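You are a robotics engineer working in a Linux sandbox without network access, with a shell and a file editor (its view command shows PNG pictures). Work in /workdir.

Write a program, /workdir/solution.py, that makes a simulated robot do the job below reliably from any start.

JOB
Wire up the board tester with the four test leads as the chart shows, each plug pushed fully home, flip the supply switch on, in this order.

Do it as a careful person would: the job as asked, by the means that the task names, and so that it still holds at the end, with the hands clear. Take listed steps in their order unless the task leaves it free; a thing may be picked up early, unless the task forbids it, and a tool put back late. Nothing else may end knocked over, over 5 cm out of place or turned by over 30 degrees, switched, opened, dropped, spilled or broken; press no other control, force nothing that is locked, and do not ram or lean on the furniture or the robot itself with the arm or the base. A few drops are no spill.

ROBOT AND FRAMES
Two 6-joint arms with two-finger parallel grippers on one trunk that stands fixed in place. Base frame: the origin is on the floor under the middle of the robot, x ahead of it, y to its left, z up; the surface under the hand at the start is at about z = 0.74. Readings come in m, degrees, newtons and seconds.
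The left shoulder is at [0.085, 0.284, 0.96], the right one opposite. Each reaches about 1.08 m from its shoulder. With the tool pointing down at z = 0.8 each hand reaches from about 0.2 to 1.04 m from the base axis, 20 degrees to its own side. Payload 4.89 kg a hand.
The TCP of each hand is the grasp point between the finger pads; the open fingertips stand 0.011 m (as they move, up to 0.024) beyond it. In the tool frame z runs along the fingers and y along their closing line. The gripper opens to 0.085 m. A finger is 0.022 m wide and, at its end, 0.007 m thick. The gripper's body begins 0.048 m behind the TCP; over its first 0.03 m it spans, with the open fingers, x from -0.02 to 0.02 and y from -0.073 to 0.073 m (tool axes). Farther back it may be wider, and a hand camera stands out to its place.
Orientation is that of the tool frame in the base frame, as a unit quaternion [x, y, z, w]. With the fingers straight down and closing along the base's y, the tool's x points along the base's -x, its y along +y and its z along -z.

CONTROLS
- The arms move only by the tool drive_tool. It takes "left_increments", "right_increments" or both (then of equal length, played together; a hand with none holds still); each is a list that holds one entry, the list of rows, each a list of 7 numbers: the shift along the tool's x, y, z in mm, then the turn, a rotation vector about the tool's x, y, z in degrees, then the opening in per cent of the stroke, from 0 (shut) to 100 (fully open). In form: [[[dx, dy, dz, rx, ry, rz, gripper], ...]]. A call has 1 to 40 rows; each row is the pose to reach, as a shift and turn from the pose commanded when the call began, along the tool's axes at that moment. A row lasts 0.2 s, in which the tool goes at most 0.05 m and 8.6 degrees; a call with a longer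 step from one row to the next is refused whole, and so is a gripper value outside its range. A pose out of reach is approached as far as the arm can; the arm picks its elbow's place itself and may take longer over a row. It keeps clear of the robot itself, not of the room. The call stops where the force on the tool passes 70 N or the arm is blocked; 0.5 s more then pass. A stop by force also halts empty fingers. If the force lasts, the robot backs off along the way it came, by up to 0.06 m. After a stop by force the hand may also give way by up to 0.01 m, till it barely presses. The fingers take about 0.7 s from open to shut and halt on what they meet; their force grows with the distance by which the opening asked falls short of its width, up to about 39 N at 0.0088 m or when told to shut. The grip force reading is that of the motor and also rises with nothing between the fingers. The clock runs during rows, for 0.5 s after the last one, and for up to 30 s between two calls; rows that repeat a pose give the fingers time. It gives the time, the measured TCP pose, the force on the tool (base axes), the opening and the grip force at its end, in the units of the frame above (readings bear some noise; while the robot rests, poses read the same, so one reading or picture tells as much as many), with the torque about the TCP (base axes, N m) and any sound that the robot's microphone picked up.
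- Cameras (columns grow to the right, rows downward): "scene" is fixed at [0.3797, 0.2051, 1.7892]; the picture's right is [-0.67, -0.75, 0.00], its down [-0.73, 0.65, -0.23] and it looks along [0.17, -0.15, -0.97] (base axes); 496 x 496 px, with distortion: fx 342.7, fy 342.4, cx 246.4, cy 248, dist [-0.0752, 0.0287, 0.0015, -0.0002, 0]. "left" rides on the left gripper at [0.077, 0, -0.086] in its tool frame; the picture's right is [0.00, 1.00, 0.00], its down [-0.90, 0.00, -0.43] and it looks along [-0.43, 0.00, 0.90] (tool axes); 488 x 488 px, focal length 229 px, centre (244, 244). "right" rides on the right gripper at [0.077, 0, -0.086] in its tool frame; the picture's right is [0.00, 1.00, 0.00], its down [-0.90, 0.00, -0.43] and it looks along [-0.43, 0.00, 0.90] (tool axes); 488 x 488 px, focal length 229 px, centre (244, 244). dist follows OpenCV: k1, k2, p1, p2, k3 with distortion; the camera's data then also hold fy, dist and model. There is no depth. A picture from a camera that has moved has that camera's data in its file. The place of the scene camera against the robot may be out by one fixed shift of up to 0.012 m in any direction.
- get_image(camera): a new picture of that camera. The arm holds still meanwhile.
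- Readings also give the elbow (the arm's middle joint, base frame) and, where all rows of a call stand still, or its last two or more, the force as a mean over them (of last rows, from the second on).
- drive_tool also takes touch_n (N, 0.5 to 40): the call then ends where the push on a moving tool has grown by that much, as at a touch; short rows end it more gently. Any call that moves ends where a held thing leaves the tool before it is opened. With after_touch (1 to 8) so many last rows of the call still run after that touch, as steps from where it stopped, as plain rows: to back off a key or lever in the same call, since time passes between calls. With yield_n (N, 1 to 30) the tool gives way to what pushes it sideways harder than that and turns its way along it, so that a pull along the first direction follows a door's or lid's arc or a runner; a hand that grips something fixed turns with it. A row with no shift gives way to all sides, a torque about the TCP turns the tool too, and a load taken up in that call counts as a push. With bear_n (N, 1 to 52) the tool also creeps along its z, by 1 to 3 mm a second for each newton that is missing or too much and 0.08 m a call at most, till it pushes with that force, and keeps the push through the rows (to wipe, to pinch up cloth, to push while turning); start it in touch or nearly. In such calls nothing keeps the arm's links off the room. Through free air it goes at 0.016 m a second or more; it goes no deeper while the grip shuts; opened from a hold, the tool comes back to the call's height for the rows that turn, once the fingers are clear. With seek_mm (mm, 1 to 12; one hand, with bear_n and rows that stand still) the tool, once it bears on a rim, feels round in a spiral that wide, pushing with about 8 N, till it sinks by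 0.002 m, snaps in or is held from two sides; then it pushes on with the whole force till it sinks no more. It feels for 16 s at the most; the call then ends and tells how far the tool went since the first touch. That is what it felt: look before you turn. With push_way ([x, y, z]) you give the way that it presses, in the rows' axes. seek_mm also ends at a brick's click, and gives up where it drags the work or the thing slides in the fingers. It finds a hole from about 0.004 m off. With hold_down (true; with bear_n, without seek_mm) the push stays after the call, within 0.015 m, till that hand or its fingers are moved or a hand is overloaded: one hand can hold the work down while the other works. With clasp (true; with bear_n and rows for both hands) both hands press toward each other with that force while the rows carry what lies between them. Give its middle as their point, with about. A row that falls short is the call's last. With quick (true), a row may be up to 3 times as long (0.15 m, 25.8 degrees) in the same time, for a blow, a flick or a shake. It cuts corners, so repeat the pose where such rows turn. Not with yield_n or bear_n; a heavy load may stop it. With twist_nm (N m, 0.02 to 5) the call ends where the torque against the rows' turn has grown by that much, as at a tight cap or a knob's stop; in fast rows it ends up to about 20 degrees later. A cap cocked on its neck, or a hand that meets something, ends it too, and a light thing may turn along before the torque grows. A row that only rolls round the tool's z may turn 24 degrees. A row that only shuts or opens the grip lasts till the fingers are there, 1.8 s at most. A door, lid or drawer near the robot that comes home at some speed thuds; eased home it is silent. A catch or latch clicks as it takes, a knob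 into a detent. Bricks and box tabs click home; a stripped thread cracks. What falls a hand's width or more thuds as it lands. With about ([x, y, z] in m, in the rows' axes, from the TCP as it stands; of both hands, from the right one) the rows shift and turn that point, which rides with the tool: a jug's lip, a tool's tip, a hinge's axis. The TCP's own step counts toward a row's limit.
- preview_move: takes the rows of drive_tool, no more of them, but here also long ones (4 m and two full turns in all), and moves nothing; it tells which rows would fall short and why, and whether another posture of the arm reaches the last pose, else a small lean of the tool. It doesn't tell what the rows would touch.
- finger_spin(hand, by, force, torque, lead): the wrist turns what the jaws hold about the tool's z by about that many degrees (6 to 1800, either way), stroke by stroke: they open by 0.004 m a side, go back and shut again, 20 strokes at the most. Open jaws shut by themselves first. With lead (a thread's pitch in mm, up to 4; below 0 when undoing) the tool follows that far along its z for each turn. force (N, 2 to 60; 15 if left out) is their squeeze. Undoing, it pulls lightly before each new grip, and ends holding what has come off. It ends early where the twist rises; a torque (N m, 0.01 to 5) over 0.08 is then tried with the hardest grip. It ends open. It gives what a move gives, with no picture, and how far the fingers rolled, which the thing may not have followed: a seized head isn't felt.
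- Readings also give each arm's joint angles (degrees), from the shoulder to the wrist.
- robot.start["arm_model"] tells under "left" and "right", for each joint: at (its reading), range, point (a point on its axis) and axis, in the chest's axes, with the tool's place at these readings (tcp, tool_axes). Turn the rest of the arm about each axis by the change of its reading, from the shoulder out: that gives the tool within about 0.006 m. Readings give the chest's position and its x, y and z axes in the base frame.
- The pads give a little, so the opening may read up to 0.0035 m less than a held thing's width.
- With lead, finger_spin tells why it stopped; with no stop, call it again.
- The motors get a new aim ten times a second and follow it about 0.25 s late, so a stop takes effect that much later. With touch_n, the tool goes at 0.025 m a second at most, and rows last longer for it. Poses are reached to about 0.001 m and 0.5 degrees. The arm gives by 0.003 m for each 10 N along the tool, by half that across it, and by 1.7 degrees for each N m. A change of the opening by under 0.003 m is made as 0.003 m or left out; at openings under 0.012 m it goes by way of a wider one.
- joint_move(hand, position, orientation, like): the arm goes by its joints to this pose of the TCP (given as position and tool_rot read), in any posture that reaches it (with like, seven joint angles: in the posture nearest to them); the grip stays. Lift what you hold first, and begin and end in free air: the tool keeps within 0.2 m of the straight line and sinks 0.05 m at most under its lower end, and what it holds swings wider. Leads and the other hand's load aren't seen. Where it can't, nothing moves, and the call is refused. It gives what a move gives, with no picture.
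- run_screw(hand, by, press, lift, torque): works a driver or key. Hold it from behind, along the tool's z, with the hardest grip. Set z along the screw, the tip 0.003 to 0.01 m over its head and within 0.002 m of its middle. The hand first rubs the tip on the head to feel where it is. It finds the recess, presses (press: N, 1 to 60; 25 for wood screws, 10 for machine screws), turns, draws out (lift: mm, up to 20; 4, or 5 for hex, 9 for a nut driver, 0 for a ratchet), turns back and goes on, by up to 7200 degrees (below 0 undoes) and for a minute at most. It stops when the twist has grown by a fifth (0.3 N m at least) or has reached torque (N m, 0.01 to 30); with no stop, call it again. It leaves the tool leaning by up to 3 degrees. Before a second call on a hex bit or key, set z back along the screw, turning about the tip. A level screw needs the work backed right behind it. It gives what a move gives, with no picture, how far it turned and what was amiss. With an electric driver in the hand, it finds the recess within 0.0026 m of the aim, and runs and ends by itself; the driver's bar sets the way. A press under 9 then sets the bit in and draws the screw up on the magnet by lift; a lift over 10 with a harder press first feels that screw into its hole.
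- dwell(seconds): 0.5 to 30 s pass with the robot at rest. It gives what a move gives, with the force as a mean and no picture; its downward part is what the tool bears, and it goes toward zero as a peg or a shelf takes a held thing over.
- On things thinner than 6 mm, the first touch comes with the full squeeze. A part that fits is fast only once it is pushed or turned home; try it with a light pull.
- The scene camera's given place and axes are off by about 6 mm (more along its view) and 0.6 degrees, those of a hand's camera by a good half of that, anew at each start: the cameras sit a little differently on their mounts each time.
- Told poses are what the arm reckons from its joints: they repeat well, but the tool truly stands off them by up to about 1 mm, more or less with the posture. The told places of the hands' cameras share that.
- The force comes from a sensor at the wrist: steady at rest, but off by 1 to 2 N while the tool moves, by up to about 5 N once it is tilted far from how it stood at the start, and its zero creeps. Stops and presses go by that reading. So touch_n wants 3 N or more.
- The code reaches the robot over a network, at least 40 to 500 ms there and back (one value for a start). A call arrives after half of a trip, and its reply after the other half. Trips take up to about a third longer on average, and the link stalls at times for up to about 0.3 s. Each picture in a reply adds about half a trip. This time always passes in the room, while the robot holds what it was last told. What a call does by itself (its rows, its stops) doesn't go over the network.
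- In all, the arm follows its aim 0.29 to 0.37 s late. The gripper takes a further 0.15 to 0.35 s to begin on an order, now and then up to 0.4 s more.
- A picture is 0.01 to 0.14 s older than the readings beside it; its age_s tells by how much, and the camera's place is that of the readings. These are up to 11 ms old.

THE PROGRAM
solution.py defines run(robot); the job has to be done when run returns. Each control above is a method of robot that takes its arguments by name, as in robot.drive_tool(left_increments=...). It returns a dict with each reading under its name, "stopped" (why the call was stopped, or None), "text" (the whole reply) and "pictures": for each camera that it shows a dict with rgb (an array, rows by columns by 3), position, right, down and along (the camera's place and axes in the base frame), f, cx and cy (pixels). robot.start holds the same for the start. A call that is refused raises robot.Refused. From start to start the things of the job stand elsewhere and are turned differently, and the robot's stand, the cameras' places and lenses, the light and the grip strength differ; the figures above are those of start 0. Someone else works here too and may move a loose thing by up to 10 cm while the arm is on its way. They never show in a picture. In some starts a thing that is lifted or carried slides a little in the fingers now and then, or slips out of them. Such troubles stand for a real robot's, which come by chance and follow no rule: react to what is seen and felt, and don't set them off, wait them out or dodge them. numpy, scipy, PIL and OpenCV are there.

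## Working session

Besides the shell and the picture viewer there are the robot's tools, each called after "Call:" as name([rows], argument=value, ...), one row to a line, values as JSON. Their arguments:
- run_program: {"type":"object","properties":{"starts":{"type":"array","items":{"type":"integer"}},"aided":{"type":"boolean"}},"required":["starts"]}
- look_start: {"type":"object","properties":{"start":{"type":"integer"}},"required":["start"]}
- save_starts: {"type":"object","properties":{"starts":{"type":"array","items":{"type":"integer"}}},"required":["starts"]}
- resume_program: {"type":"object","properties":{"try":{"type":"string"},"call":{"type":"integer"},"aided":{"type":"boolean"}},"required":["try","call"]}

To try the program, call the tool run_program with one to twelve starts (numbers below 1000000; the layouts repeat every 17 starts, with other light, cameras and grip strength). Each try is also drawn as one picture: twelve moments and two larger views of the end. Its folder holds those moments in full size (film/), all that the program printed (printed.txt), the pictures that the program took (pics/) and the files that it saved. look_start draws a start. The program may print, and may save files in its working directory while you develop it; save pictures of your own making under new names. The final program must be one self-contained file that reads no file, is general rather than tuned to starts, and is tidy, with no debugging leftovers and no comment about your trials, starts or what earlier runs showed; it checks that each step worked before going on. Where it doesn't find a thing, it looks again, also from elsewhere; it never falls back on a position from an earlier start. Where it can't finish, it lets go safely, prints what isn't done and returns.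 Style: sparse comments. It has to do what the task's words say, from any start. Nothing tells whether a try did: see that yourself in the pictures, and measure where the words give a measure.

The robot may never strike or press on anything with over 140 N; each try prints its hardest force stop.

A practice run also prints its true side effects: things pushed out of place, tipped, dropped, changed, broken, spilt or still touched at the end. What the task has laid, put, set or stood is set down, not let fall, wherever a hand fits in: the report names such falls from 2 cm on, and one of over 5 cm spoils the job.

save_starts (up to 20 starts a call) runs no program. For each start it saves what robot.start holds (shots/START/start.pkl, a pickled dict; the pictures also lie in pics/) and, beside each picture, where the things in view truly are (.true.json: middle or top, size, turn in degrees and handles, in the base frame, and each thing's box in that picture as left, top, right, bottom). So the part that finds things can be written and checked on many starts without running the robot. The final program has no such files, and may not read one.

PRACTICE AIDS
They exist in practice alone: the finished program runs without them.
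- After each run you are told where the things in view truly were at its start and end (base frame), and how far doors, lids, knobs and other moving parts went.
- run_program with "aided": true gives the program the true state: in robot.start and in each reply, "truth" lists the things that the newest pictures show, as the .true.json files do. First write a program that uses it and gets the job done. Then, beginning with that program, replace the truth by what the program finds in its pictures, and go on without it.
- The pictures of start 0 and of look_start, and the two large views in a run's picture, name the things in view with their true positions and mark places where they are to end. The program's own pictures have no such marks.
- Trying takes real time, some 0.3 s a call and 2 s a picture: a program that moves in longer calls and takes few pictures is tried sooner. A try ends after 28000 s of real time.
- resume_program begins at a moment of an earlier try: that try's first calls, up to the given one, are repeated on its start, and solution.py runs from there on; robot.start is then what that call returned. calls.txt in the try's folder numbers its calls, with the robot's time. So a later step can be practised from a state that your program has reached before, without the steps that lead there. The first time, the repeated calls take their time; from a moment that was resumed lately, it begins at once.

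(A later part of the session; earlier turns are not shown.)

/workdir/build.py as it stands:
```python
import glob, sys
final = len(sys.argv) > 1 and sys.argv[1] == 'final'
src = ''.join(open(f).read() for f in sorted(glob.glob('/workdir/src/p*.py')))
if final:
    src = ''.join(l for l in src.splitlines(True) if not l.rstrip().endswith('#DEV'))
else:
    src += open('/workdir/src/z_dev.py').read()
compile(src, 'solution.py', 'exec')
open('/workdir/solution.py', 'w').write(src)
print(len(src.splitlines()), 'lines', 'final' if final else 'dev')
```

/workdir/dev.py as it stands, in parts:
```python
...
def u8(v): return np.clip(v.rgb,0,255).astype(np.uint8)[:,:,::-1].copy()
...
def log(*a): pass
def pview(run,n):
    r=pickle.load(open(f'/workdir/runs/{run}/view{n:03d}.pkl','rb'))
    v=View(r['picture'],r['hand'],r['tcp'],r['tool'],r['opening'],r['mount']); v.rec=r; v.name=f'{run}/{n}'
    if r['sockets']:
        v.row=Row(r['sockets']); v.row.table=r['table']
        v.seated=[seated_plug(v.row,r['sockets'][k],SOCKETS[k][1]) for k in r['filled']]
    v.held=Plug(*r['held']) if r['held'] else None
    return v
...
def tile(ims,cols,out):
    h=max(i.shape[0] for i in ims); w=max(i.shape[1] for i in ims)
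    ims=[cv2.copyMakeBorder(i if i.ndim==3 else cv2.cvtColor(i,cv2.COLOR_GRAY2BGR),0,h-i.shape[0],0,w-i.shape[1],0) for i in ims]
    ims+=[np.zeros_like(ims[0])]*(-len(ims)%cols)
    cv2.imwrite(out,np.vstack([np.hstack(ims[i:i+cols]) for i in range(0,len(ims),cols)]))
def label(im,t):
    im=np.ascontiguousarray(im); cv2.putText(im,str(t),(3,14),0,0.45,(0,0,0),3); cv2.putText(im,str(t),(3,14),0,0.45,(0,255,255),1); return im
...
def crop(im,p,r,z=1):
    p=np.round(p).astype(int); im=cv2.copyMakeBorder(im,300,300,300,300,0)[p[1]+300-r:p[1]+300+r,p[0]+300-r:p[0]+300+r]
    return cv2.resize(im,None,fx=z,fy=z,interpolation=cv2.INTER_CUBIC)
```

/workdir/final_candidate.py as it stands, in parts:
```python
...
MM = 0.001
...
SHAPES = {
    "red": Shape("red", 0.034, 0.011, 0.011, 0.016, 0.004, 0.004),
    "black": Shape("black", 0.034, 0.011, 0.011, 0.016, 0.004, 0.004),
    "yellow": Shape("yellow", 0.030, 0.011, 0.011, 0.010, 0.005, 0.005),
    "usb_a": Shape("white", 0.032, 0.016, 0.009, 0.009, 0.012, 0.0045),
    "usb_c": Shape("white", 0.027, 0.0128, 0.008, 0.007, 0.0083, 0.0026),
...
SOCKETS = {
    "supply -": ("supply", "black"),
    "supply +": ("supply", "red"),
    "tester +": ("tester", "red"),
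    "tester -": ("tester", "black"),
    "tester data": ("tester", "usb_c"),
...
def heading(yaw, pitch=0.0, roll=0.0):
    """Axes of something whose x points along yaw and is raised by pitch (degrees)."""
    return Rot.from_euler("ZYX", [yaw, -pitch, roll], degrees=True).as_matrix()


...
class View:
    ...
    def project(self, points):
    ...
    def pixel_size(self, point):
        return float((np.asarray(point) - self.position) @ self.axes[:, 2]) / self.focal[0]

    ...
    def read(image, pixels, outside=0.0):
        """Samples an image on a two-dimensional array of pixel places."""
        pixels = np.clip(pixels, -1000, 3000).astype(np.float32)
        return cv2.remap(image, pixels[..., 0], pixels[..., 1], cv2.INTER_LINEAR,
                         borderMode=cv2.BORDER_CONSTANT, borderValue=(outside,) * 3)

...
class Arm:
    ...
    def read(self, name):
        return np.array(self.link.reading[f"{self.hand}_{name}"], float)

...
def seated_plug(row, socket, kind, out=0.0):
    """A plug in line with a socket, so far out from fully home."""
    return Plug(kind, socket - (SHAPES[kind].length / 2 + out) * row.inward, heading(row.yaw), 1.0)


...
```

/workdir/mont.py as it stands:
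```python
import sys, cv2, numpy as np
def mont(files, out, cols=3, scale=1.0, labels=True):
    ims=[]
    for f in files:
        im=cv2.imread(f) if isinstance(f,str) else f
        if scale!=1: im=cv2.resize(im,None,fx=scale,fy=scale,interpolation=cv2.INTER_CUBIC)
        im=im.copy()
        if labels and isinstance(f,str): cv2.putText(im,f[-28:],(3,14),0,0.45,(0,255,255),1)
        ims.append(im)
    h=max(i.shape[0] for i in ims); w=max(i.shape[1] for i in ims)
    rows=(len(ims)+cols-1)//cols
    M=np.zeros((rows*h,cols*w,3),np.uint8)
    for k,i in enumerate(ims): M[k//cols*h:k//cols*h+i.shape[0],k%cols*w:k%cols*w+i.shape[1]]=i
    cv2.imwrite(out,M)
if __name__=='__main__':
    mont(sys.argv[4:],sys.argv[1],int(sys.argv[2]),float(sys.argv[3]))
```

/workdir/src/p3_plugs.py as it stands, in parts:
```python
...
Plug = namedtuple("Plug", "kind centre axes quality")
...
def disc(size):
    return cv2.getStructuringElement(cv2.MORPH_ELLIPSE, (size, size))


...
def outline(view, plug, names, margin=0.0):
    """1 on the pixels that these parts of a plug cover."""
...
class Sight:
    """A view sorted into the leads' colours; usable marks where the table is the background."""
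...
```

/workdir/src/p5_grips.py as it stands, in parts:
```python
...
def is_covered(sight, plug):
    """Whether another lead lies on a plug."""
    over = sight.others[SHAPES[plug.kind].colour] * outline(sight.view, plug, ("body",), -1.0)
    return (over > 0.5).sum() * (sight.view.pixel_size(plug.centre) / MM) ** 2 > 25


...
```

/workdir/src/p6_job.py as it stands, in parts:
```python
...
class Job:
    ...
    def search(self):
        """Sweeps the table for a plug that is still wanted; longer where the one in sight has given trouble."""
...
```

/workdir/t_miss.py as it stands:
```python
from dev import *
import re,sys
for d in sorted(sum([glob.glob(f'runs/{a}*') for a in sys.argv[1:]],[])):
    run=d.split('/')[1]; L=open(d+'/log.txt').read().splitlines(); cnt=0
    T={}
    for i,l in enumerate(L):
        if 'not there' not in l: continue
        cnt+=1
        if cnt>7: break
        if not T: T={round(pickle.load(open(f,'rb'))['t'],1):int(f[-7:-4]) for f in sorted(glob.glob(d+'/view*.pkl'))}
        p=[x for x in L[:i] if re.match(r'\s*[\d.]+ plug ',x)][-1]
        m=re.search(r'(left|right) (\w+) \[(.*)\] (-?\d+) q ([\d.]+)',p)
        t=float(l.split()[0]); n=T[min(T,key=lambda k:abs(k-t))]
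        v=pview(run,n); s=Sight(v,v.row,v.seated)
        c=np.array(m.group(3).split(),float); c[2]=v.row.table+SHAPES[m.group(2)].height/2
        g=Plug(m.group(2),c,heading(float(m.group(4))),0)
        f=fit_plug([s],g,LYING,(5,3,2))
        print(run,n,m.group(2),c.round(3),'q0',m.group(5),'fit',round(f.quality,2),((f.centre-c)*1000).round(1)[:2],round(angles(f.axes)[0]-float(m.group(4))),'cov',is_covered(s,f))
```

Call:
run_program(starts=[1003,1004,1005,1006,1007,1008,1010,1011,1012,1013,1015,1016])

```text
start 1003: the program ran to its end; ended at 457 s after 254 calls; force stops 0; side effects: none; picture: runs/014_start1003/film.png
truly, at the start (base frame, m): black test lead middle [0.48, 0.367, 0.742]; black test plug middle [0.616, 0.357, 0.745], turned -116.0 degrees; black test plug middle [0.573, 0.267, 0.745], turned -116.0 degrees; red test lead middle [0.549, 0.055, 0.743]; red test plug middle [0.621, 0.171, 0.745], turned -54.0 degrees; red test plug middle [0.681, 0.091, 0.745], turned -53.0 degrees; white test lead middle [0.516, 0.02, 0.743]; white test plug middle [0.65, 0.011, 0.745], turned -113.0 degrees; white test plug middle [0.605, -0.078, 0.744], turned -116.0 degrees; yellow test lead middle [0.385, -0.225, 0.737]; yellow test plug middle [0.513, -0.186, 0.745], turned -95.0 degrees; yellow test plug middle [0.503, -0.286, 0.745], turned -95.0 degrees; supply switch middle [0.786, 0.297, 0.817], slid to 0.0 (shut 0.0, open 0.014)
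truly, at the end (base frame, m): black test lead middle [0.585, 0.175, 0.756]; black test plug middle [0.703, 0.28, 0.774], turned -90.0 degrees; black test plug middle [0.703, 0.067, 0.774], turned -90.0 degrees; red test lead middle [0.588, 0.138, 0.755]; red test plug middle [0.703, 0.232, 0.774], turned -90.0 degrees; red test plug middle [0.703, 0.115, 0.774], turned -90.0 degrees; white test lead middle [0.6, -0.021, 0.757]; white test plug middle [0.701, -0.008, 0.774], turned -91.0 degrees; white test plug middle [0.7, -0.137, 0.774], turned -90.0 degrees; yellow test lead middle [0.58, -0.274, 0.755]; yellow test plug middle [0.702, -0.213, 0.774], turned -90.0 degrees; yellow test plug middle [0.702, -0.345, 0.774], turned -90.0 degrees; supply switch middle [0.786, 0.283, 0.817], slid to 0.014 (shut 0.0, open 0.014); reject tray middle [0.656, 0.65, 0.751], turned -90.0 degrees
truly, parts that move: supply switch slides from 0 (shut) to 14 (open) mm: 0 at the start, 0 to 14 on the way, 14 at the end
time 457.3 views 49 {}
All leads are in and the supply is on.

start 1004: the program ran to its end; ended at 503 s after 257 calls; force stops 0; side effects: none; picture: runs/014_start1004/film.png
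truly, at the start (base frame, m): black test lead middle [0.649, 0.363, 0.742]; black test plug middle [0.782, 0.395, 0.745], turned -98.0 degrees; black test plug middle [0.768, 0.296, 0.745], turned -98.0 degrees; red test lead middle [0.686, 0.054, 0.744]; red test plug middle [0.771, 0.162, 0.745], turned -58.0 degrees; red test plug middle [0.821, 0.076, 0.745], turned -57.0 degrees; white test lead middle [0.62, -0.062, 0.744]; white test plug middle [0.744, -0.056, 0.744], turned -122.0 degrees; white test plug middle [0.722, -0.156, 0.744], turned -103.0 degrees; yellow test lead middle [0.694, -0.167, 0.742]; yellow test plug middle [0.823, -0.132, 0.745], turned -97.0 degrees; yellow test plug middle [0.812, -0.232, 0.745], turned -99.0 degrees; supply switch middle [0.936, 0.297, 0.817], slid to 0.0 (shut 0.0, open 0.014)
truly, at the end (base frame, m): black test lead middle [0.735, 0.173, 0.755]; black test plug middle [0.853, 0.28, 0.774], turned -90.0 degrees; black test plug middle [0.853, 0.067, 0.774], turned -90.0 degrees; red test lead middle [0.746, 0.127, 0.755]; red test plug middle [0.853, 0.232, 0.774], turned -90.0 degrees; red test plug middle [0.853, 0.115, 0.774], turned -90.0 degrees; white test lead middle [0.742, -0.032, 0.757]; white test plug middle [0.851, -0.008, 0.774], turned -91.0 degrees; white test plug middle [0.85, -0.137, 0.775], turned -90.0 degrees; yellow test lead middle [0.731, -0.272, 0.754]; yellow test plug middle [0.852, -0.213, 0.774], turned -90.0 degrees; yellow test plug middle [0.852, -0.345, 0.774], turned -90.0 degrees; supply switch middle [0.936, 0.283, 0.817], slid to 0.014 (shut 0.0, open 0.014)
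truly, parts that move: supply switch slides from 0 (shut) to 14 (open) mm: 0 at the start, 0 to 14 on the way, 14 at the end
time 503.0 views 50 {'not there': 2}
All leads are in and the supply is on.

start 1005: the program ran to its end; ended at 454 s after 244 calls; force stops 0; side effects: none; picture: runs/014_start1005/film.png
truly, at the start (base frame, m): black test lead middle [0.65, 0.33, 0.742]; black test plug middle [0.788, 0.343, 0.745], turned -108.0 degrees; black test plug middle [0.757, 0.248, 0.745], turned -109.0 degrees; red test lead middle [0.699, 0.292, 0.743]; red test plug middle [0.836, 0.285, 0.745], turned -115.0 degrees; red test plug middle [0.794, 0.195, 0.745], turned -115.0 degrees; white test lead middle [0.604, -0.076, 0.742]; white test plug middle [0.67, 0.04, 0.744], turned -51.0 degrees; white test plug middle [0.732, -0.038, 0.744], turned -51.0 degrees; yellow test lead middle [0.628, -0.254, 0.742]; yellow test plug middle [0.743, -0.186, 0.745], turned -81.0 degrees; yellow test plug middle [0.759, -0.285, 0.745], turned -81.0 degrees; supply switch middle [0.936, 0.297, 0.817], slid to 0.0 (shut 0.0, open 0.014)
truly, at the end (base frame, m): black test lead middle [0.735, 0.171, 0.756]; black test plug middle [0.853, 0.28, 0.774], turned -89.0 degrees; black test plug middle [0.853, 0.067, 0.774], turned -90.0 degrees; red test lead middle [0.728, 0.167, 0.755]; red test plug middle [0.853, 0.232, 0.774], turned -90.0 degrees; red test plug middle [0.853, 0.115, 0.774], turned -90.0 degrees; white test lead middle [0.73, -0.077, 0.756]; white test plug middle [0.851, -0.008, 0.774], turned -90.0 degrees; white test plug middle [0.85, -0.137, 0.774], turned -90.0 degrees; yellow test lead middle [0.73, -0.275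, 0.755]; yellow test plug middle [0.852, -0.213, 0.774], turned -90.0 degrees; yellow test plug middle [0.852, -0.345, 0.774], turned -90.0 degrees; supply switch middle [0.936, 0.283, 0.817], slid to 0.014 (shut 0.0, open 0.014)
truly, parts that move: supply switch slides from 0 (shut) to 14 (open) mm: 0 at the start, 0 to 14 on the way, 14 at the end
time 454.0 views 47 {}
All leads are in and the supply is on.

start 1006: the program ran to its end; ended at 449 s after 238 calls; force stops 0; side effects: none; picture: runs/014_start1006/film.png
truly, at the start (base frame, m): black test lead middle [0.491, 0.309, 0.742]; black test plug middle [0.616, 0.364, 0.745], turned -88.0 degrees; black test plug middle [0.62, 0.264, 0.745], turned -88.0 degrees; red test lead middle [0.554, 0.155, 0.742]; red test plug middle [0.689, 0.131, 0.745], turned -122.0 degrees; red test plug middle [0.636, 0.046, 0.745], turned -122.0 degrees; white test lead middle [0.476, -0.148, 0.742]; white test plug middle [0.581, -0.066, 0.744], turned -74.0 degrees; white test plug middle [0.608, -0.162, 0.744], turned -74.0 degrees; yellow test lead middle [0.461, -0.318, 0.742]; yellow test plug middle [0.575, -0.248, 0.745], turned -80.0 degrees; yellow test plug middle [0.592, -0.347, 0.745], turned -80.0 degrees; supply switch middle [0.786, 0.247, 0.817], slid to 0.0 (shut 0.0, open 0.014)
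truly, at the end (base frame, m): black test lead middle [0.584, 0.122, 0.757]; black test plug middle [0.703, 0.23, 0.774], turned -90.0 degrees; black test plug middle [0.703, 0.017, 0.774], turned -90.0 degrees; red test lead middle [0.578, 0.126, 0.754]; red test plug middle [0.703, 0.182, 0.774], turned -90.0 degrees; red test plug middle [0.703, 0.065, 0.774], turned -90.0 degrees; white test lead middle [0.58, -0.118, 0.756]; white test plug middle [0.701, -0.058, 0.774], turned -90.0 degrees; yellow test lead middle [0.58, -0.325, 0.755]; yellow test plug middle [0.702, -0.395, 0.774], turned -90.0 degrees; supply switch middle [0.786, 0.233, 0.817], slid to 0.014 (shut 0.0, open 0.014); reject tray middle [0.656, 0.6, 0.751], turned -90.0 degrees
truly, parts that move: supply switch slides from 0 (shut) to 14 (open) mm: 0 at the start, 0 to 14 on the way, 14 at the end
time 448.8 views 47 {}
All leads are in and the supply is on.

start 1007: the program ran to its end; ended at 479 s after 248 calls; force stops 0; side effects: none; picture: runs/014_start1007/film.png
truly, at the start (base frame, m): black test lead middle [0.574, 0.374, 0.742]; black test plug middle [0.71, 0.378, 0.745], turned -110.0 degrees; black test plug middle [0.676, 0.284, 0.745], turned -110.0 degrees; red test lead middle [0.661, 0.215, 0.742]; red test plug middle [0.796, 0.191, 0.745], turned -122.0 degrees; red test plug middle [0.743, 0.106, 0.745], turned -122.0 degrees; white test lead middle [0.609, -0.067, 0.742]; white test plug middle [0.739, -0.039, 0.744], turned -99.0 degrees; white test plug middle [0.722, -0.137, 0.744], turned -99.0 degrees; yellow test lead middle [0.588, -0.257, 0.742]; yellow test plug middle [0.72, -0.232, 0.745], turned -101.0 degrees;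 yellow test plug middle [0.701, -0.33, 0.745], turned -101.0 degrees; supply switch middle [0.886, 0.297, 0.817], slid to 0.0 (shut 0.0, open 0.014)
truly, at the end (base frame, m): black test lead middle [0.684, 0.175, 0.757]; black test plug middle [0.803, 0.28, 0.774], turned -90.0 degrees; black test plug middle [0.803, 0.067, 0.774], turned -90.0 degrees; red test lead middle [0.679, 0.169, 0.754]; red test plug middle [0.803, 0.232, 0.774], turned -90.0 degrees; red test plug middle [0.803, 0.115, 0.774], turned -90.0 degrees; white test lead middle [0.68, -0.067, 0.756]; white test plug middle [0.801, -0.008, 0.774], turned -90.0 degrees; white test plug middle [0.8, -0.137, 0.774], turned -90.0 degrees; yellow test lead middle [0.68, -0.275, 0.756]; yellow test plug middle [0.802, -0.213, 0.774], turned -90.0 degrees; yellow test plug middle [0.802, -0.345, 0.774], turned -90.0 degrees; supply switch middle [0.886, 0.283, 0.817], slid to 0.014 (shut 0.0, open 0.014)
truly, parts that move: supply switch slides from 0 (shut) to 14 (open) mm: 0 at the start, 0 to 14 on the way, 14 at the end
time 478.7 views 47 {}
All leads are in and the supply is on.

start 1008: the program ran to its end; ended at 460 s after 244 calls; force stops 0; side effects: none; picture: runs/014_start1008/film.png
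truly, at the start (base frame, m): black test lead middle [0.53, 0.28, 0.742]; black test plug middle [0.666, 0.297, 0.745], turned -104.0 degrees; black test plug middle [0.641, 0.2, 0.745], turned -104.0 degrees; red test lead middle [0.484, 0.041, 0.742]; red test plug middle [0.571, 0.147, 0.745], turned -61.0 degrees; red test plug middle [0.619, 0.059, 0.745], turned -61.0 degrees; white test lead middle [0.479, -0.11, 0.742]; white test plug middle [0.557, -0.002, 0.744], turned -58.0 degrees; white test plug middle [0.61, -0.087, 0.744], turned -58.0 degrees; yellow test lead middle [0.427, -0.31, 0.742]; yellow test plug middle [0.521, -0.215, 0.745], turned -67.0 degrees; yellow test plug middle [0.561, -0.306, 0.745], turned -67.0 degrees; supply switch middle [0.786, 0.247, 0.817], slid to 0.0 (shut 0.0, open 0.014); reject tray middle [0.656, 0.6, 0.751], turned -90.0 degrees
truly, at the end (base frame, m): black test lead middle [0.584, 0.125, 0.757]; black test plug middle [0.703, 0.23, 0.774], turned -90.0 degrees; black test plug middle [0.703, 0.017, 0.774], turned -90.0 degrees; red test lead middle [0.579, 0.113, 0.754]; red test plug middle [0.703, 0.182, 0.774], turned -90.0 degrees; red test plug middle [0.703, 0.065, 0.774], turned -90.0 degrees; white test lead middle [0.58, -0.127, 0.756]; white test plug middle [0.701, -0.058, 0.774], turned -90.0 degrees; white test plug middle [0.7, -0.187, 0.774], turned -90.0 degrees; yellow test lead middle [0.58, -0.325, 0.755]; yellow test plug middle [0.702, -0.263, 0.774], turned -90.0 degrees; yellow test plug middle [0.702, -0.395, 0.774], turned -90.0 degrees; supply switch middle [0.786, 0.233, 0.817], slid to 0.014 (shut 0.0, open 0.014); reject tray middle [0.656, 0.6, 0.751], turned -90.0 degrees
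truly, parts that move: supply switch slides from 0 (shut) to 14 (open) mm: 0 at the start, 0 to 14 on the way, 14 at the end
time 460.3 views 47 {}
All leads are in and the supply is on.

start 1010: the program ran to its end; ended at 422 s after 239 calls; force stops 0; side effects: none; picture: runs/014_start1010/film.png
truly, at the start (base frame, m): black test lead middle [0.588, 0.249, 0.742]; black test plug middle [0.721, 0.28, 0.745], turned -98.0 degrees; black test plug middle [0.707, 0.181, 0.745], turned -98.0 degrees; red test lead middle [0.63, 0.055, 0.742]; red test plug middle [0.744, 0.131, 0.745], turned -78.0 degrees; red test plug middle [0.765, 0.033, 0.745], turned -78.0 degrees; white test lead middle [0.645, -0.125, 0.742]; white test plug middle [0.735, -0.027, 0.744], turned -64.0 degrees; white test plug middle [0.778, -0.117, 0.744], turned -64.0 degrees; yellow test lead middle [0.641, -0.335, 0.742]; yellow test plug middle [0.727, -0.233, 0.745], turned -62.0 degrees; yellow test plug middle [0.774, -0.321, 0.745], turned -62.0 degrees; supply switch middle [0.886, 0.247, 0.817], slid to 0.0 (shut 0.0, open 0.014)
truly, at the end (base frame, m): black test lead middle [0.684, 0.125, 0.757]; black test plug middle [0.803, 0.23, 0.774], turned -90.0 degrees; black test plug middle [0.803, 0.017, 0.774], turned -90.0 degrees; red test lead middle [0.679, 0.113, 0.754]; red test plug middle [0.803, 0.182, 0.774], turned -90.0 degrees; red test plug middle [0.803, 0.065, 0.774], turned -90.0 degrees; white test lead middle [0.68, -0.117, 0.756]; white test plug middle [0.801, -0.058, 0.774], turned -90.0 degrees; white test plug middle [0.8, -0.187, 0.774], turned -90.0 degrees; yellow test lead middle [0.68, -0.325, 0.755]; yellow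 test plug middle [0.802, -0.263, 0.774], turned -90.0 degrees; yellow test plug middle [0.802, -0.395, 0.774], turned -90.0 degrees; supply switch middle [0.886, 0.233, 0.817], slid to 0.014 (shut 0.0, open 0.014)
truly, parts that move: supply switch slides from 0 (shut) to 14 (open) mm: 0 at the start, 0 to 14 on the way, 14 at the end
time 422.0 views 46 {}
All leads are in and the supply is on.

start 1011: the program ran to its end; ended at 436 s after 252 calls; force stops 0; side effects: none; picture: runs/014_start1011/film.png
truly, at the start (base frame, m): black test lead middle [0.53, 0.251, 0.742]; black test plug middle [0.638, 0.335, 0.745], turned -74.0 degrees; black test plug middle [0.666, 0.239, 0.745], turned -74.0 degrees; red test lead middle [0.489, 0.073, 0.743]; red test plug middle [0.607, 0.143, 0.745], turned -81.0 degrees; red test plug middle [0.622, 0.038, 0.745], turned -84.0 degrees; white test lead middle [0.442, -0.025, 0.743]; white test plug middle [0.561, -0.013, 0.744], turned -112.0 degrees; white test plug middle [0.558, -0.11, 0.744], turned -108.0 degrees; yellow test lead middle [0.458, -0.366, 0.742]; yellow test plug middle [0.56, -0.278, 0.745], turned -71.0 degrees; yellow test plug middle [0.592, -0.373, 0.745], turned -71.0 degrees; supply switch middle [0.786, 0.247, 0.817], slid to 0.0 (shut 0.0, open 0.014); wiring chart middle [0.935, -0.058, 0.873], turned -94.0 degrees
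truly, at the end (base frame, m): black test lead middle [0.596, 0.093, 0.756]; black test plug middle [0.703, 0.23, 0.774], turned -90.0 degrees; black test plug middle [0.703, 0.017, 0.774], turned -90.0 degrees; red test lead middle [0.597, 0.076, 0.755]; red test plug middle [0.703, 0.182, 0.774], turned -90.0 degrees; red test plug middle [0.703, 0.065, 0.774], turned -90.0 degrees; white test lead middle [0.592, -0.085, 0.756]; white test plug middle [0.701, -0.058, 0.776], turned -90.0 degrees; yellow test lead middle [0.58, -0.325, 0.755]; yellow test plug middle [0.702, -0.263, 0.774], turned -90.0 degrees; yellow test plug middle [0.702, -0.395, 0.774], turned -90.0 degrees; supply switch middle [0.786, 0.233, 0.817], slid to 0.014 (shut 0.0, open 0.014); reject tray middle [0.656, 0.6, 0.751], turned -90.0 degrees
truly, parts that move: supply switch slides from 0 (shut) to 14 (open) mm: 0 at the start, 0 to 14 on the way, 14 at the end
time 435.7 views 49 {'not there': 1}
All leads are in and the supply is on.

start 1012: the program ran to its end; ended at 695 s after 309 calls; force stops 0; side effects: none; picture: runs/014_start1012/film.png
truly, at the start (base frame, m): black test lead middle [0.524, 0.341, 0.742]; black test plug middle [0.63, 0.427, 0.745], turned -73.0 degrees; black test plug middle [0.66, 0.331, 0.745], turned -73.0 degrees; red test lead middle [0.463, 0.186, 0.742]; red test plug middle [0.587, 0.244, 0.745], turned -87.0 degrees; red test plug middle [0.593, 0.144, 0.745], turned -87.0 degrees; white test lead middle [0.534, 0.011, 0.742]; white test plug middle [0.666, 0.021, 0.744], turned -107.0 degrees; white test plug middle [0.636, -0.074, 0.744], turned -107.0 degrees; yellow test lead middle [0.486, -0.259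, 0.742]; yellow test plug middle [0.617, -0.231, 0.745], turned -100.0 degrees; yellow test plug middle [0.6, -0.329, 0.745], turned -100.0 degrees; supply switch middle [0.786, 0.297, 0.817], slid to 0.0 (shut 0.0, open 0.014)
truly, at the end (base frame, m): black test lead middle [0.621, 0.14, 0.76]; black test plug middle [0.703, 0.28, 0.774], turned -90.0 degrees; black test plug middle [0.703, 0.067, 0.774], turned -90.0 degrees; red test lead middle [0.578, 0.178, 0.755]; red test plug middle [0.703, 0.232, 0.774], turned -90.0 degrees; red test plug middle [0.703, 0.115, 0.774], turned -90.0 degrees; white test lead middle [0.58, -0.067, 0.756]; white test plug middle [0.701, -0.008, 0.774], turned -90.0 degrees; white test plug middle [0.7, -0.137, 0.774], turned -90.0 degrees; yellow test lead middle [0.58, -0.275, 0.755]; yellow test plug middle [0.702, -0.345, 0.774], turned -90.0 degrees; supply switch middle [0.786, 0.283, 0.817], slid to 0.014 (shut 0.0, open 0.014); reject tray middle [0.656, 0.65, 0.751], turned -90.0 degrees
truly, parts that move: supply switch slides from 0 (shut) to 14 (open) mm: 0 at the start, 0 to 14 on the way, 14 at the end
time 695.0 views 57 {'SNAG': 1, 'FAILED': 1, 'tug': 1, 'HIGH': 5, 'not there': 2}
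All leads are in and the supply is on.

start 1013: the program ran to its end; ended at 499 s after 259 calls; force stops 0; side effects: none; picture: runs/014_start1013/film.png
truly, at the start (base frame, m): black test lead middle [0.533, 0.352, 0.742]; black test plug middle [0.667, 0.327, 0.745], turned -122.0 degrees; black test plug middle [0.614, 0.242, 0.745], turned -122.0 degrees; red test lead middle [0.469, 0.141, 0.742]; red test plug middle [0.599, 0.183, 0.745], turned -93.0 degrees; red test plug middle [0.593, 0.083, 0.745], turned -93.0 degrees; white test lead middle [0.525, -0.197, 0.742]; white test plug middle [0.629, -0.114, 0.744], turned -73.0 degrees; white test plug middle [0.657, -0.21, 0.744], turned -73.0 degrees; yellow test lead middle [0.52, -0.366, 0.742]; yellow test plug middle [0.625, -0.283, 0.745], turned -74.0 degrees; yellow test plug middle [0.653, -0.379, 0.745], turned -74.0 degrees; supply switch middle [0.786, 0.247, 0.817], slid to 0.0 (shut 0.0, open 0.014)
truly, at the end (base frame, m): black test lead middle [0.584, 0.123, 0.757]; black test plug middle [0.703, 0.23, 0.774], turned -90.0 degrees; black test plug middle [0.703, 0.017, 0.774], turned -90.0 degrees; red test lead middle [0.579, 0.134, 0.754]; red test plug middle [0.703, 0.182, 0.774], turned -90.0 degrees; red test plug middle [0.703, 0.065, 0.774], turned -90.0 degrees; white test lead middle [0.58, -0.118, 0.756]; white test plug middle [0.701, -0.058, 0.774], turned -90.0 degrees; white test plug middle [0.7, -0.187, 0.774], turned -90.0 degrees; yellow test lead middle [0.58, -0.325, 0.755]; yellow test plug middle [0.702, -0.263, 0.774], turned -90.0 degrees; yellow test plug middle [0.702, -0.395, 0.774], turned -90.0 degrees; supply switch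 middle [0.786, 0.233, 0.817], slid to 0.014 (shut 0.0, open 0.014)
truly, parts that move: supply switch slides from 0 (shut) to 14 (open) mm: 0 at the start, 0 to 14 on the way, 14 at the end
time 498.6 views 47 {}
All leads are in and the supply is on.

start 1015: the program ran to its end; ended at 498 s after 268 calls; force stops 0; side effects: none; picture: runs/014_start1015/film.png
truly, at the start (base frame, m): black test lead middle [0.56, 0.206, 0.742]; black test plug middle [0.696, 0.203, 0.745], turned -113.0 degrees; black test plug middle [0.657, 0.111, 0.745], turned -113.0 degrees; red test lead middle [0.656, -0.092, 0.742]; red test plug middle [0.738, 0.017, 0.745], turned -59.0 degrees; red test plug middle [0.791, -0.069, 0.745], turned -59.0 degrees; white test lead middle [0.551, -0.168, 0.743]; white test plug middle [0.659, -0.088, 0.744], turned -72.0 degrees; white test plug middle [0.682, -0.185, 0.744], turned -75.0 degrees; yellow test lead middle [0.626, -0.317, 0.742]; yellow test plug middle [0.756, -0.349, 0.745], turned -126.0 degrees; yellow test plug middle [0.697, -0.43, 0.745], turned -126.0 degrees; supply switch middle [0.886, 0.197, 0.817], slid to 0.0 (shut 0.0, open 0.014)
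truly, at the end (base frame, m): black test lead middle [0.684, 0.075, 0.757]; black test plug middle [0.803, 0.18, 0.774], turned -90.0 degrees; black test plug middle [0.803, -0.033, 0.774], turned -90.0 degrees; red test lead middle [0.679, 0.066, 0.754]; red test plug middle [0.803, 0.132, 0.774], turned -90.0 degrees; red test plug middle [0.803, 0.015, 0.774], turned -90.0 degrees; white test lead middle [0.68, -0.176, 0.756]; white test plug middle [0.801, -0.108, 0.774], turned -90.0 degrees; white test plug middle [0.8, -0.237, 0.774], turned -90.0 degrees; yellow test lead middle [0.68, -0.375, 0.756]; yellow test plug middle [0.802, -0.313, 0.774], turned -90.0 degrees; yellow test plug middle [0.802, -0.445, 0.774], turned -90.0 degrees; supply switch middle [0.886, 0.183, 0.817], slid to 0.014 (shut 0.0, open 0.014); reject tray middle [0.756, 0.55, 0.751], turned -90.0 degrees
truly, parts that move: supply switch slides from 0 (shut) to 14 (open) mm: 0 at the start, 0 to 14 on the way, 14 at the end
time 497.6 views 50 {'tug': 1, 'HIGH': 2, 'COVERED': 2, 'not there': 1}
All leads are in and the supply is on.

start 1016: the program ran to its end; ended at 562 s after 259 calls; force stops 0; side effects: none; picture: runs/014_start1016/film.png
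truly, at the start (base frame, m): black test lead middle [0.593, 0.265, 0.742]; black test plug middle [0.711, 0.333, 0.745], turned -82.0 degrees; black test plug middle [0.726, 0.234, 0.745], turned -82.0 degrees; red test lead middle [0.67, 0.145, 0.742]; red test plug middle [0.796, 0.199, 0.745], turned -88.0 degrees; red test plug middle [0.799, 0.099, 0.745], turned -88.0 degrees; white test lead middle [0.593, 0.034, 0.742]; white test plug middle [0.726, 0.03, 0.744], turned -114.0 degrees; white test plug middle [0.685, -0.061, 0.744], turned -114.0 degrees; yellow test lead middle [0.651, -0.334, 0.742]; yellow test plug middle [0.73, -0.226, 0.745], turned -58.0 degrees; yellow test plug middle [0.783, -0.311, 0.745], turned -58.0 degrees; supply switch middle [0.936, 0.297, 0.817], slid to 0.0 (shut 0.0, open 0.014)
truly, at the end (base frame, m): black test lead middle [0.735, 0.173, 0.757]; black test plug middle [0.853, 0.28, 0.774], turned -90.0 degrees; black test plug middle [0.853, 0.067, 0.774], turned -90.0 degrees; red test lead middle [0.729, 0.168, 0.754]; red test plug middle [0.853, 0.232, 0.774], turned -90.0 degrees; red test plug middle [0.853, 0.115, 0.774], turned -90.0 degrees; white test lead middle [0.73, -0.068, 0.756]; white test plug middle [0.851, -0.008, 0.774], turned -90.0 degrees; white test plug middle [0.85, -0.137, 0.774], turned -90.0 degrees; yellow test lead middle [0.73, -0.284, 0.755]; yellow test plug middle [0.852, -0.213, 0.774], turned -90.0 degrees; yellow test plug middle [0.852, -0.345, 0.774], turned -90.0 degrees; supply switch middle [0.936, 0.283, 0.817], slid to 0.014 (shut 0.0, open 0.014)
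truly, parts that move: supply switch slides from 0 (shut) to 14 (open) mm: 0 at the start, 0 to 14 on the way, 14 at the end
time 561.7 views 49 {'tug': 1, 'COVERED': 2, 'not there': 1}
All leads are in and the supply is on.
```

```bash
cd /workdir; for r in 014_start1011 013_start63; do echo $r; awk '/plug tester data/{f=1} f{print} /HOME/{if(f) exit}' runs/$r/log.txt | cut -c1-125 | tail -19; grep 'seated? tester data' runs/$r/log.txt; done
```

```text
014_start1011
 214.4   not there
 214.4 plug reader 12 V right yellow [ 0.559 -0.28   0.745] 18 q 1.0
 218.2   view 27 plug [ 558.9 -278.9  745.4] 19 q 1.0 cost 0.00 in tool [-3.   0.  18.8] lean 0 open 21   tried 0
 224.7   down True -0.2 xy [-0.7  0.6]
 226.9   shut 0.0109 38.9 [-0.1  0.1  0.7]
 234.7   slid 0.09 0.65
 234.7   off centre -0.7 0.81
 234.7   socket seen [-0.  -0.1  0.1] 0.98 table 740.1
 240.9   probe    [ 0.7  1.1 -0.1] [ 0.4 -0.2  0.1] [-0.9  0.   0.2] 0.0109 
 245.4   probe    [ 2.7  0.7 -0.5] [ 0.5 -0.1  0.1] [ 0.8 -0.1 -0.3] 0.0109 
 246.3    step    [ 2.7 -0.2 -0.6] [ 0.4 -0.6  0.1] [-7.  -0.5  2.1] 0.0109 
 247.2    step    [ 3.5 -0.2 -0.3] [ 0.4 -0.2 -0.2] [-8.2 -1.1  1.9] 0.0109 
 248.1    step    [ 4.5 -0.1 -0.5] [ 0.4 -0.5 -0.1] [-12.5  -0.5   3.2] 0.0109 
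 248.9    step    [ 5.1 -0.  -0.4] [ 0.4 -0.3  0.5] [-14.7   0.4   1.7] 0.0109 
 249.8     heard: snap
 249.8    step    [ 8.5  0.2 -0.3] [ 0.3 -0.2  0.3] [-12.5  -1.6   0.3] 0.0109 
 250.7    step    [ 9.4 -0.  -0.4] [ 0.3 -0.3  0.1] [-15.4   0.4   0.3] 0.0109 
 251.6    step    [ 9.4 -0.  -0.3] [ 0.5 -0.2  0.1] [-21.8   1.3   1.9] 0.0109 
 252.9   HOME     [ 9.4  0.  -0.3] [ 0.4 -0.2  0. ] [ 0.1 -2.3 -0.4] 0.0109 
 395.1   seated? tester data 43 0.7 0.82
013_start63
 280.7   down True -0.2 xy [ 0.8 -0.2]
 283.0   shut 0.0108 33.8 [0.4 0.5 0. ]
 289.6   slid 0.08 0.5
 289.6   off centre 0.23 0.78
 289.6   socket seen [ 0.  -0.  -0.5] 0.98 table 740.0
 295.8   probe    [ 0.2  0.7 -0.4] [-0.3 -0.3  0.1] [-0.2 -0.3  0. ] 0.0108 
 299.6   probe    [ 0.7  0.8 -0.7] [-0.1 -0.2  0.1] [ 1.1 -0.2 -0.5] 0.0108 
 300.5    step    [ 1.2  0.5 -0.7] [-0.1 -0.5  0.2] [-1.3  1.1 -1.8] 0.0108 
 301.4    step    [ 2.9  0.4 -0.8] [-0.  -0.1 -0.1] [-3.8  1.3 -2.4] 0.0108 
 302.4    step    [ 4.1  0.7 -0.7] [-0.1 -0.2 -0.1] [-6.7  0.4 -1.8] 0.0108 
 303.3    step    [ 5.5  0.6 -1.1] [-0.1 -0.3 -0.2] [-10.2  -0.5   0.8] 0.0108 
 305.4    step    [ 5.6  0.2 -0.7] [-0.1 -0.3 -0.2] [-2.5 -1.1  0.2] 0.0108 
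 306.3    step    [ 5.5  0.2 -0.8] [-0.1 -0.8 -0.2] [-9.7 -0.6  2.2] 0.0108 
 307.2     heard: snap
 307.2    step    [ 8.3 -0.  -0.5] [-0.1 -0.7 -0.2] [-8.9 -0.8  1.5] 0.0108 
 308.2    step    [ 9.4  0.2 -0.5] [-0.1 -0.8 -0.2] [-11.6  -1.2   2. ] 0.0108 
 309.1    step    [ 9.4  0.3 -0.5] [-0.  -0.6  0.1] [-18.1  -0.6   2.7] 0.0108 
 310.0    step    [ 9.5  0.3 -0.5] [-0.  -0.5  0.1] [-24.9   0.    4.2] 0.0108 
 311.4   HOME     [ 9.5  0.2 -0.6] [-0.1 -0.5 -0.1] [ 1.7 -1.8 -0.5] 0.0108 
 443.7   seated? tester data 44 0.8 0.86
```

```bash
cd /workdir && grep -E ' plug |SNAG|FAILED|tug|shut|not there' runs/014_start1012/log.txt | cut -c1-140 | grep -n '' | awk -F: '$1>=7 && $1<=34' | cut -d: -f2-
```

```text
 158.8 plug tester data right usb_c [0.668 0.021 0.744] -17 q 1.0
 163.8   view 19 plug [668.1  21.2 743.6] -17 q 0.98 cost 0.00 in tool [-4.5  0.  20.2] lean 0 open 23   tried 0
 175.2   shut 0.0128 30.7 [ 0.1 -0.3  0.6]
 216.3 plug tester - left black [0.657 0.33  0.745] 17 q 0.94
 223.3   view 23 plug [657.1 328.7 745.1] 32 q 1.0 cost 0.05 in tool [ 1.   0.  18.1] lean 0 open 21   tried 0
 234.5   shut 0.0112 30.9 [-0.1 -0.4  0. ]
 282.5 plug tester + left red [0.589 0.144 0.745] 3 q 0.95
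 287.3   not there
 287.3 plug tester + left red [0.656 0.149 0.745] 42 q 0.9
 291.3   view 27 plug [656.9 148.9 745.1] 43 q 0.96 cost 0.96 in tool [-7.  0. 19.] lean 0 open 21 HIGH  tried 0
 300.2   shut 0.0112 30.8 [ 0.2 -0.3  0.5]
 306.9   SNAG stopped in row 14 (left hand): the force on the tool changed by as much as was asked; the commanded  [0.6031 0.1419 0.8072]
 306.9   FAILED tester + 0.0112
 317.2 plug tester + left red [0.608 0.148 0.75 ] 35 q 0.96
 324.1   view 30 plug [622.2 144.3 745.1] 21 q 0.94 cost 1.06 in tool [-9.  0. 19.] lean 0 open 21 HIGH  tried 0
 334.8   shut 0.006 15.1 [0.  3.4 7.7]
 347.3 plug reader data right usb_a [ 0.636 -0.074  0.744] -17 q 1.0
 351.7   view 31 plug [636.4 -74.6 744.1] -10 q 1.0 cost 0.00 in tool [-4.  -0.  19.8] lean 0 open 26   tried 0
 362.7   shut 0.016 30.9 [0.6 0.  0. ]
 398.8 plug reader 12 V right yellow [ 0.617 -0.231  0.745] -10 q 0.93
 403.6   view 34 plug [ 617.1 -230.3  745.1] -10 q 0.98 cost 0.00 in tool [-3.  -0.  18.5] lean 0 open 21   tried 0
 414.5   shut 0.0109 30.5 [0.5 0.  0.3]
 454.3 plug block 12 V right yellow [ 0.6   -0.33   0.745] -10 q 1.0
 459.0   view 37 plug [ 600.4 -329.   745.1] -10 q 1.0 cost 0.00 in tool [-3.   0.  18.6] lean 0 open 21   tried 0
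 471.9   shut 0.0109 30.4 [ 0.7 -0.3  0.4]
 510.8 plug tester + left red [0.622 0.144 0.745] 21 q 0.94
 518.5   view 41 plug [623.9 141.6 745.1] -13 q 0.94 cost 1.10 in tool [-3.  -0.  18.6] lean 0 open 21 HIGH  tried 1
 526.7 plug tester + left red [0.624 0.142 0.745] -13 q 0.94
```

```bash
cd /workdir && for r in 014_start1011 013_start63; do echo $r; awk '/plug tester data/{buf=""; f=1} f{buf=buf"\n"$0} /HOME/{f=0} END{print buf}' runs/$r/log.txt | cut -c1-125 ; done;  python3 - <<'E'
from dev import *
ims=[]
for run,n,name in (('014_start1011',43,'tester data'),('013_start63',44,'tester data'),('014_start1010',41,'tester data')):
    v=pview(run,n); home=seated_plug(v.row,v.rec['sockets'][name],SOCKETS[name][1])
    ims.append(label(crop(u8(v),v.project(home.centre),55,3),f'{run} {n}'))
for n in (27,30):
    v=pview('014_start1012',n); ims.append(label(crop(u8(v),np.array([244,240]),110,1.5),f'1012 {n}'))
tile(ims,5,'v/a.png')
E
```

```text
014_start1011

 297.9 plug tester data right usb_c [0.65  0.042 0.744] -23 q 0.86
 304.0   view 34 plug [651.5  38.9 744. ] -11 q 1.0 cost 0.18 in tool [-4.7 -0.  21.4] lean 4 open 19   tried 0
 310.5   down True 0.1 xy [-0.6  0.6]
 312.7   shut 0.0133 39.2 [ 0.4 -0.4  0.2]
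 323.2   slid 0.32 0.58
 323.2   off centre 0.26 0.7
 323.2   socket seen [0.  0.3 0.1] 0.99 table 740.3
 328.8   probe    [-1.2  0.8  0.1] [ 0.  -0.2  0. ] [-1.1 -0.2  0.1] 0.0129 
 331.9   probe    [-1.2  1.   0.2] [ 0.  -0.2  0. ] [ 0.1 -0.3  0.5] 0.0129 
 332.8    step    [-0.1  0.7  0.4] [ 0.1 -0.2 -0. ] [-3.   0.4  2.8] 0.0129 
 333.7    step    [0.6 0.7 0.6] [ 0.  -0.3  0. ] [-5.2 -0.3  2.1] 0.0129 
 334.6    step    [1.1 1.2 0.4] [-0.1 -0.4 -0.1] [-9.8 -1.8  4.7] 0.0129 
 336.6    step    [1.1 0.7 0.3] [-0.2 -0.6 -0.3] [-5.1 -3.5  2.8] 0.0129 
 337.5    step    [1.1 0.7 0.3] [-0.2 -0.9 -0.3] [-8.5 -2.6  3.3] 0.0129 
 338.5    step    [2.2 0.7 0.4] [-0.1 -1.1 -0.3] [-13.1  -2.3   3.8] 0.0129 
 339.4    step    [3.3 0.6 0.2] [-0.1 -0.9 -0.2] [-15.6  -2.5   3.3] 0.0129 
 340.3     heard: snap
 340.3    step    [6.  0.7 0.2] [-0.1 -0.5 -0.3] [-14.8  -1.9   1. ] 0.0129 
 341.2    step    [6.  0.8 0.1] [ 0.  -0.6 -0.3] [-19.3  -2.6   2.2] 0.0129 
 342.1    step    [6.  0.8 0.1] [ 0.1 -0.9 -0.5] [-26.1  -3.4   3.2] 0.0129 
 343.3   HOME     [6.  0.7 0.1] [-0.1 -0.6 -0.3] [ 0.7 -3.1  0.3] 0.0129 
013_start63

 312.7 plug tester data right usb_c [0.64  0.03  0.744] 51 q 1.0
 318.4   view 33 plug [639.8  30.4 743.9] 51 q 1.0 cost 1.02 in tool [-2.5 -0.  19.9] lean 0 open 23 HIGH  tried 1
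 324.2   down False 4.7 xy [-0.8  0.8]
 325.7   shut 0.0132 34.5 [ 1.  -0.5  0.9]
 337.8   slid 0.03 0.56
 337.8   off centre 0.14 0.85
 337.8   socket seen [ 0.  -0.3  0.3] 0.95 table 740.0
 344.3   probe    [ 1.4  0.4 -0.7] [ 0.2  0.1 -0.2] [ 0.5 -0.4 -0.1] 0.0129 
 348.6   probe    [1.4 0.6 0.3] [ 0.2  0.2 -0.2] [ 1.1 -0.1 -0.4] 0.0129 
 350.9     off aim right [-1.9  0.7  0.3] [-3.2  0.4  0.6]
 350.9    step    [1.4 0.3 0.8] [ 0.2 -0.1 -0.2] [-3.2  0.4  0.6] 0.0129 
 351.8    step    [1.7 0.3 0.8] [ 0.2 -0.5 -0.2] [-9.9 -0.1  1. ] 0.0129 
 352.7    step    [2.4 0.5 0.6] [ 0.3 -0.4  0. ] [-14.6  -2.3   2.1] 0.0129 
 353.7     heard: snap
 353.7    step    [5.3 0.5 0.4] [ 0.3 -0.1  0. ] [-11.4  -1.4   0.2] 0.0129 
 354.6    step    [6.3 0.4 0.3] [-0.  -0.  -0.3] [-13.4  -1.2   0.4] 0.0129 
 355.5    step    [6.2 0.4 0.3] [-0.  -0.1 -0.6] [-20.   -1.6   1.8] 0.0129 
 356.5    step    [6.2 0.4 0.3] [ 0.1 -0.2 -0.1] [-26.6  -2.9   2.3] 0.0129 
 357.8   HOME     [6.2 0.4 0.4] [ 0.1 -0.4  0.1] [-2.5 -0.1 -0.2] 0.0129 
```

View /workdir/v/a.png

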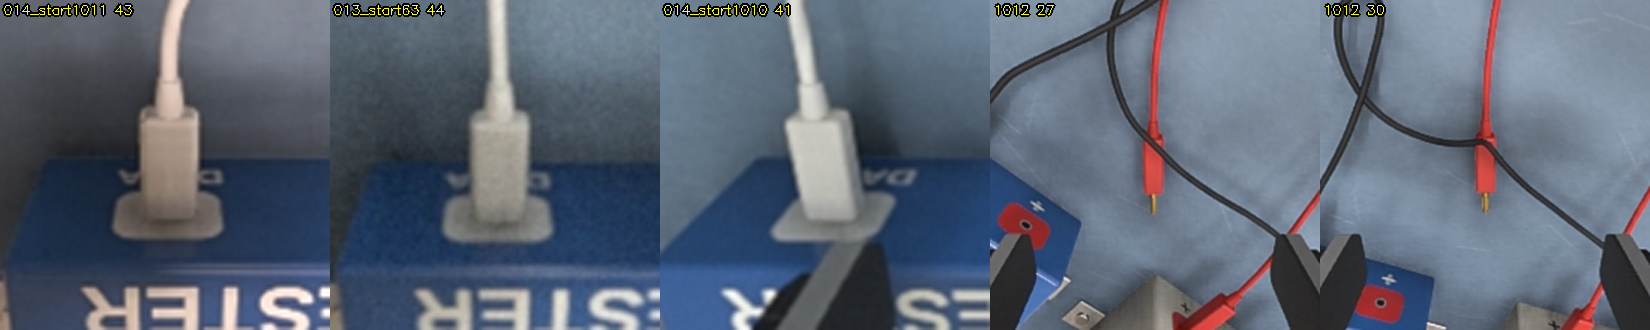

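```bash
cd /workdir && cat > t_cov.py <<'E'
from dev import *
import re,sys
rows=[]
for d in sorted(sum([glob.glob(f'runs/{a}*') for a in sys.argv[1:]],[])):
    run=d.split('/')[1]; seen=0
    for l in open(d+'/log.txt'):
        m=re.match(r'\s*[\d.]+ plug .* (left|right) (\w+)',l)
        if m: k=m.group(2)
        m=re.search(r'view (\d+) plug \[(.*?)\] (-?\d+) q',l)
        if m and k in ('red','yellow'):
            v=pview(run,int(m.group(1))); s=Sight(v,v.row,v.seated)
            p=Plug(k,np.array(m.group(2).split(),float)/1000,heading(float(m.group(3))),1)
            o=outline(v,p,('body',),-1.0); a=(v.pixel_size(p.centre)/MM)**2
            o2=cv2.erode(o,disc(3))
            rows.append((round(float(((1-s.maps[k])*o2>0.5).sum()*a)),round(float((s.others[k]*o>0.5).sum()*a)),run,int(m.group(1)),k))
rows.sort(reverse=True); print(len(rows)); print(rows[:14]); print([r[0] for r in rows[14:60]])
E
python3 t_cov.py 010 011 013 014
```

```text
181
[(23, 12, '014_start1012', 41, 'red'), (21, 8, '014_start1012', 27, 'red'), (21, 6, '014_start1012', 42, 'red'), (20, 7, '014_start1012', 43, 'red'), (11, 0, '014_start1012', 30, 'red'), (4, 1, '013_start62', 25, 'yellow'), (1, 0, '013_start66', 28, 'yellow'), (1, 0, '013_start45', 25, 'yellow'), (0, 0, '014_start1016', 31, 'yellow'), (0, 0, '014_start1016', 28, 'yellow'), (0, 0, '014_start1016', 16, 'red'), (0, 0, '014_start1016', 13, 'red'), (0, 0, '014_start1015', 32, 'yellow'), (0, 0, '014_start1015', 29, 'yellow')]
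[0, 0, 0, 0, 0, 0, 0, 0, 0, 0, 0, 0, 0, 0, 0, 0, 0, 0, 0, 0, 0, 0, 0, 0, 0, 0, 0, 0, 0, 0, 0, 0, 0, 0, 0, 0, 0, 0, 0, 0, 0, 0, 0, 0, 0, 0]
```

```bash
cd /workdir && python3 - <<'E'
p='src/p5_grips.py'
s=open(p).read()
a='''    over = sight.others[SHAPES[plug.kind].colour] * outline(sight.view, plug, ("body",), -1.0)
    return (over > 0.5).sum() * (sight.view.pixel_size(plug.centre) / MM) ** 2 > 25
'''
b='''    colour, body = SHAPES[plug.kind].colour, outline(sight.view, plug, ("body",), -1.0)
    over, square_mm = sight.others[colour] * body, 25
    if colour in ("red", "yellow"):
        over, square_mm = (1 - sight.maps[colour]) * sight.stuff * cv2.erode(body, disc(3)), 8
    return (over > 0.5).sum() * (sight.view.pixel_size(plug.centre) / MM) ** 2 > square_mm
'''
assert a in s
open(p,'w').write(s.replace(a,b))
E
sed -i 's/(1-s.maps\[k\])\*o2/(1-s.maps[k])*s.stuff*o2/' t_cov.py; python3 t_cov.py 007 010 011 012 013 014 | head -2 | cut -c1-700; python3 t_miss.py 010 013 014 | grep -E 'red|yellow'
```

```text
232
[(23, 12, '014_start1012', 41, 'red'), (21, 8, '014_start1012', 27, 'red'), (21, 6, '014_start1012', 42, 'red'), (20, 7, '014_start1012', 43, 'red'), (11, 0, '014_start1012', 30, 'red'), (4, 1, '013_start62', 25, 'yellow'), (1, 0, '013_start66', 28, 'yellow'), (1, 0, '013_start45', 25, 'yellow'), (1, 0, '007_start15', 31, 'yellow'), (0, 0, '014_start1016', 31, 'yellow'), (0, 0, '014_start1016', 28, 'yellow'), (0, 0, '014_start1016', 16, 'red'), (0, 0, '014_start1016', 13, 'red'), (0, 0, '014_start1015', 32, 'yellow')]
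010_start31 32 yellow [0.619 0.52  0.746] q0 0.61 fit 0.42 [-2.4  0.6] 0 cov False
014_start1012 26 red [0.589 0.144 0.746] q0 0.95 fit 0.0 [0. 0.] 0 cov False
014_start1012 44 red [0.624 0.142 0.745] q0 0.95 fit 0.0 [0. 0.] 0 cov True
```

```bash
cd /workdir && python3 build.py final && cp solution.py final_candidate.py && grep -c -E '#DEV|dev_|FAULT|truth' solution.py; md5sum solution.py; grep -n '#' solution.py | cut -c1-140
```

```text
1459 lines final
0
01c4617d2bea5d5e6f1901b0ecd41649  solution.py
17:# Plug frame: origin in the middle of the body, x toward the pin, z up. Sizes in m.
28:# The chart, from left to right: socket -> (device, plug that belongs in it).
168:# ---------------------------------------------------------------- sockets
331:# ---------------------------------------------------------------- plugs
604:# ---------------------------------------------------------------- arms
762:# ---------------------------------------------------------------- grips
945:# ---------------------------------------------------------------- the job
952:# Camera places for measuring the sockets: gap, side, height, yaw, lean.
955:# Camera places for finding plugs: gap, yaw, and the least quality of a match.
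957:# Where the pin is tried, to the left of and above the hole's middle (mm); first on the plate beside it.
972:    # ------------------------------------------------------------ looking
1064:    # ------------------------------------------------------------ moving about
1094:    # ------------------------------------------------------------ picking up
1124:                # Under a cord, only part of a plug's outline shows from above.
1171:            # Too wide: a cord got in between, so grip above it.
1204:    # ------------------------------------------------------------ plugging in
1298:        # Held by its sleeve, a plug that is hard to push in cannot slip through the fingers.
1329:    # ------------------------------------------------------------ checking and mending
1393:    # ------------------------------------------------------------ the switch
```

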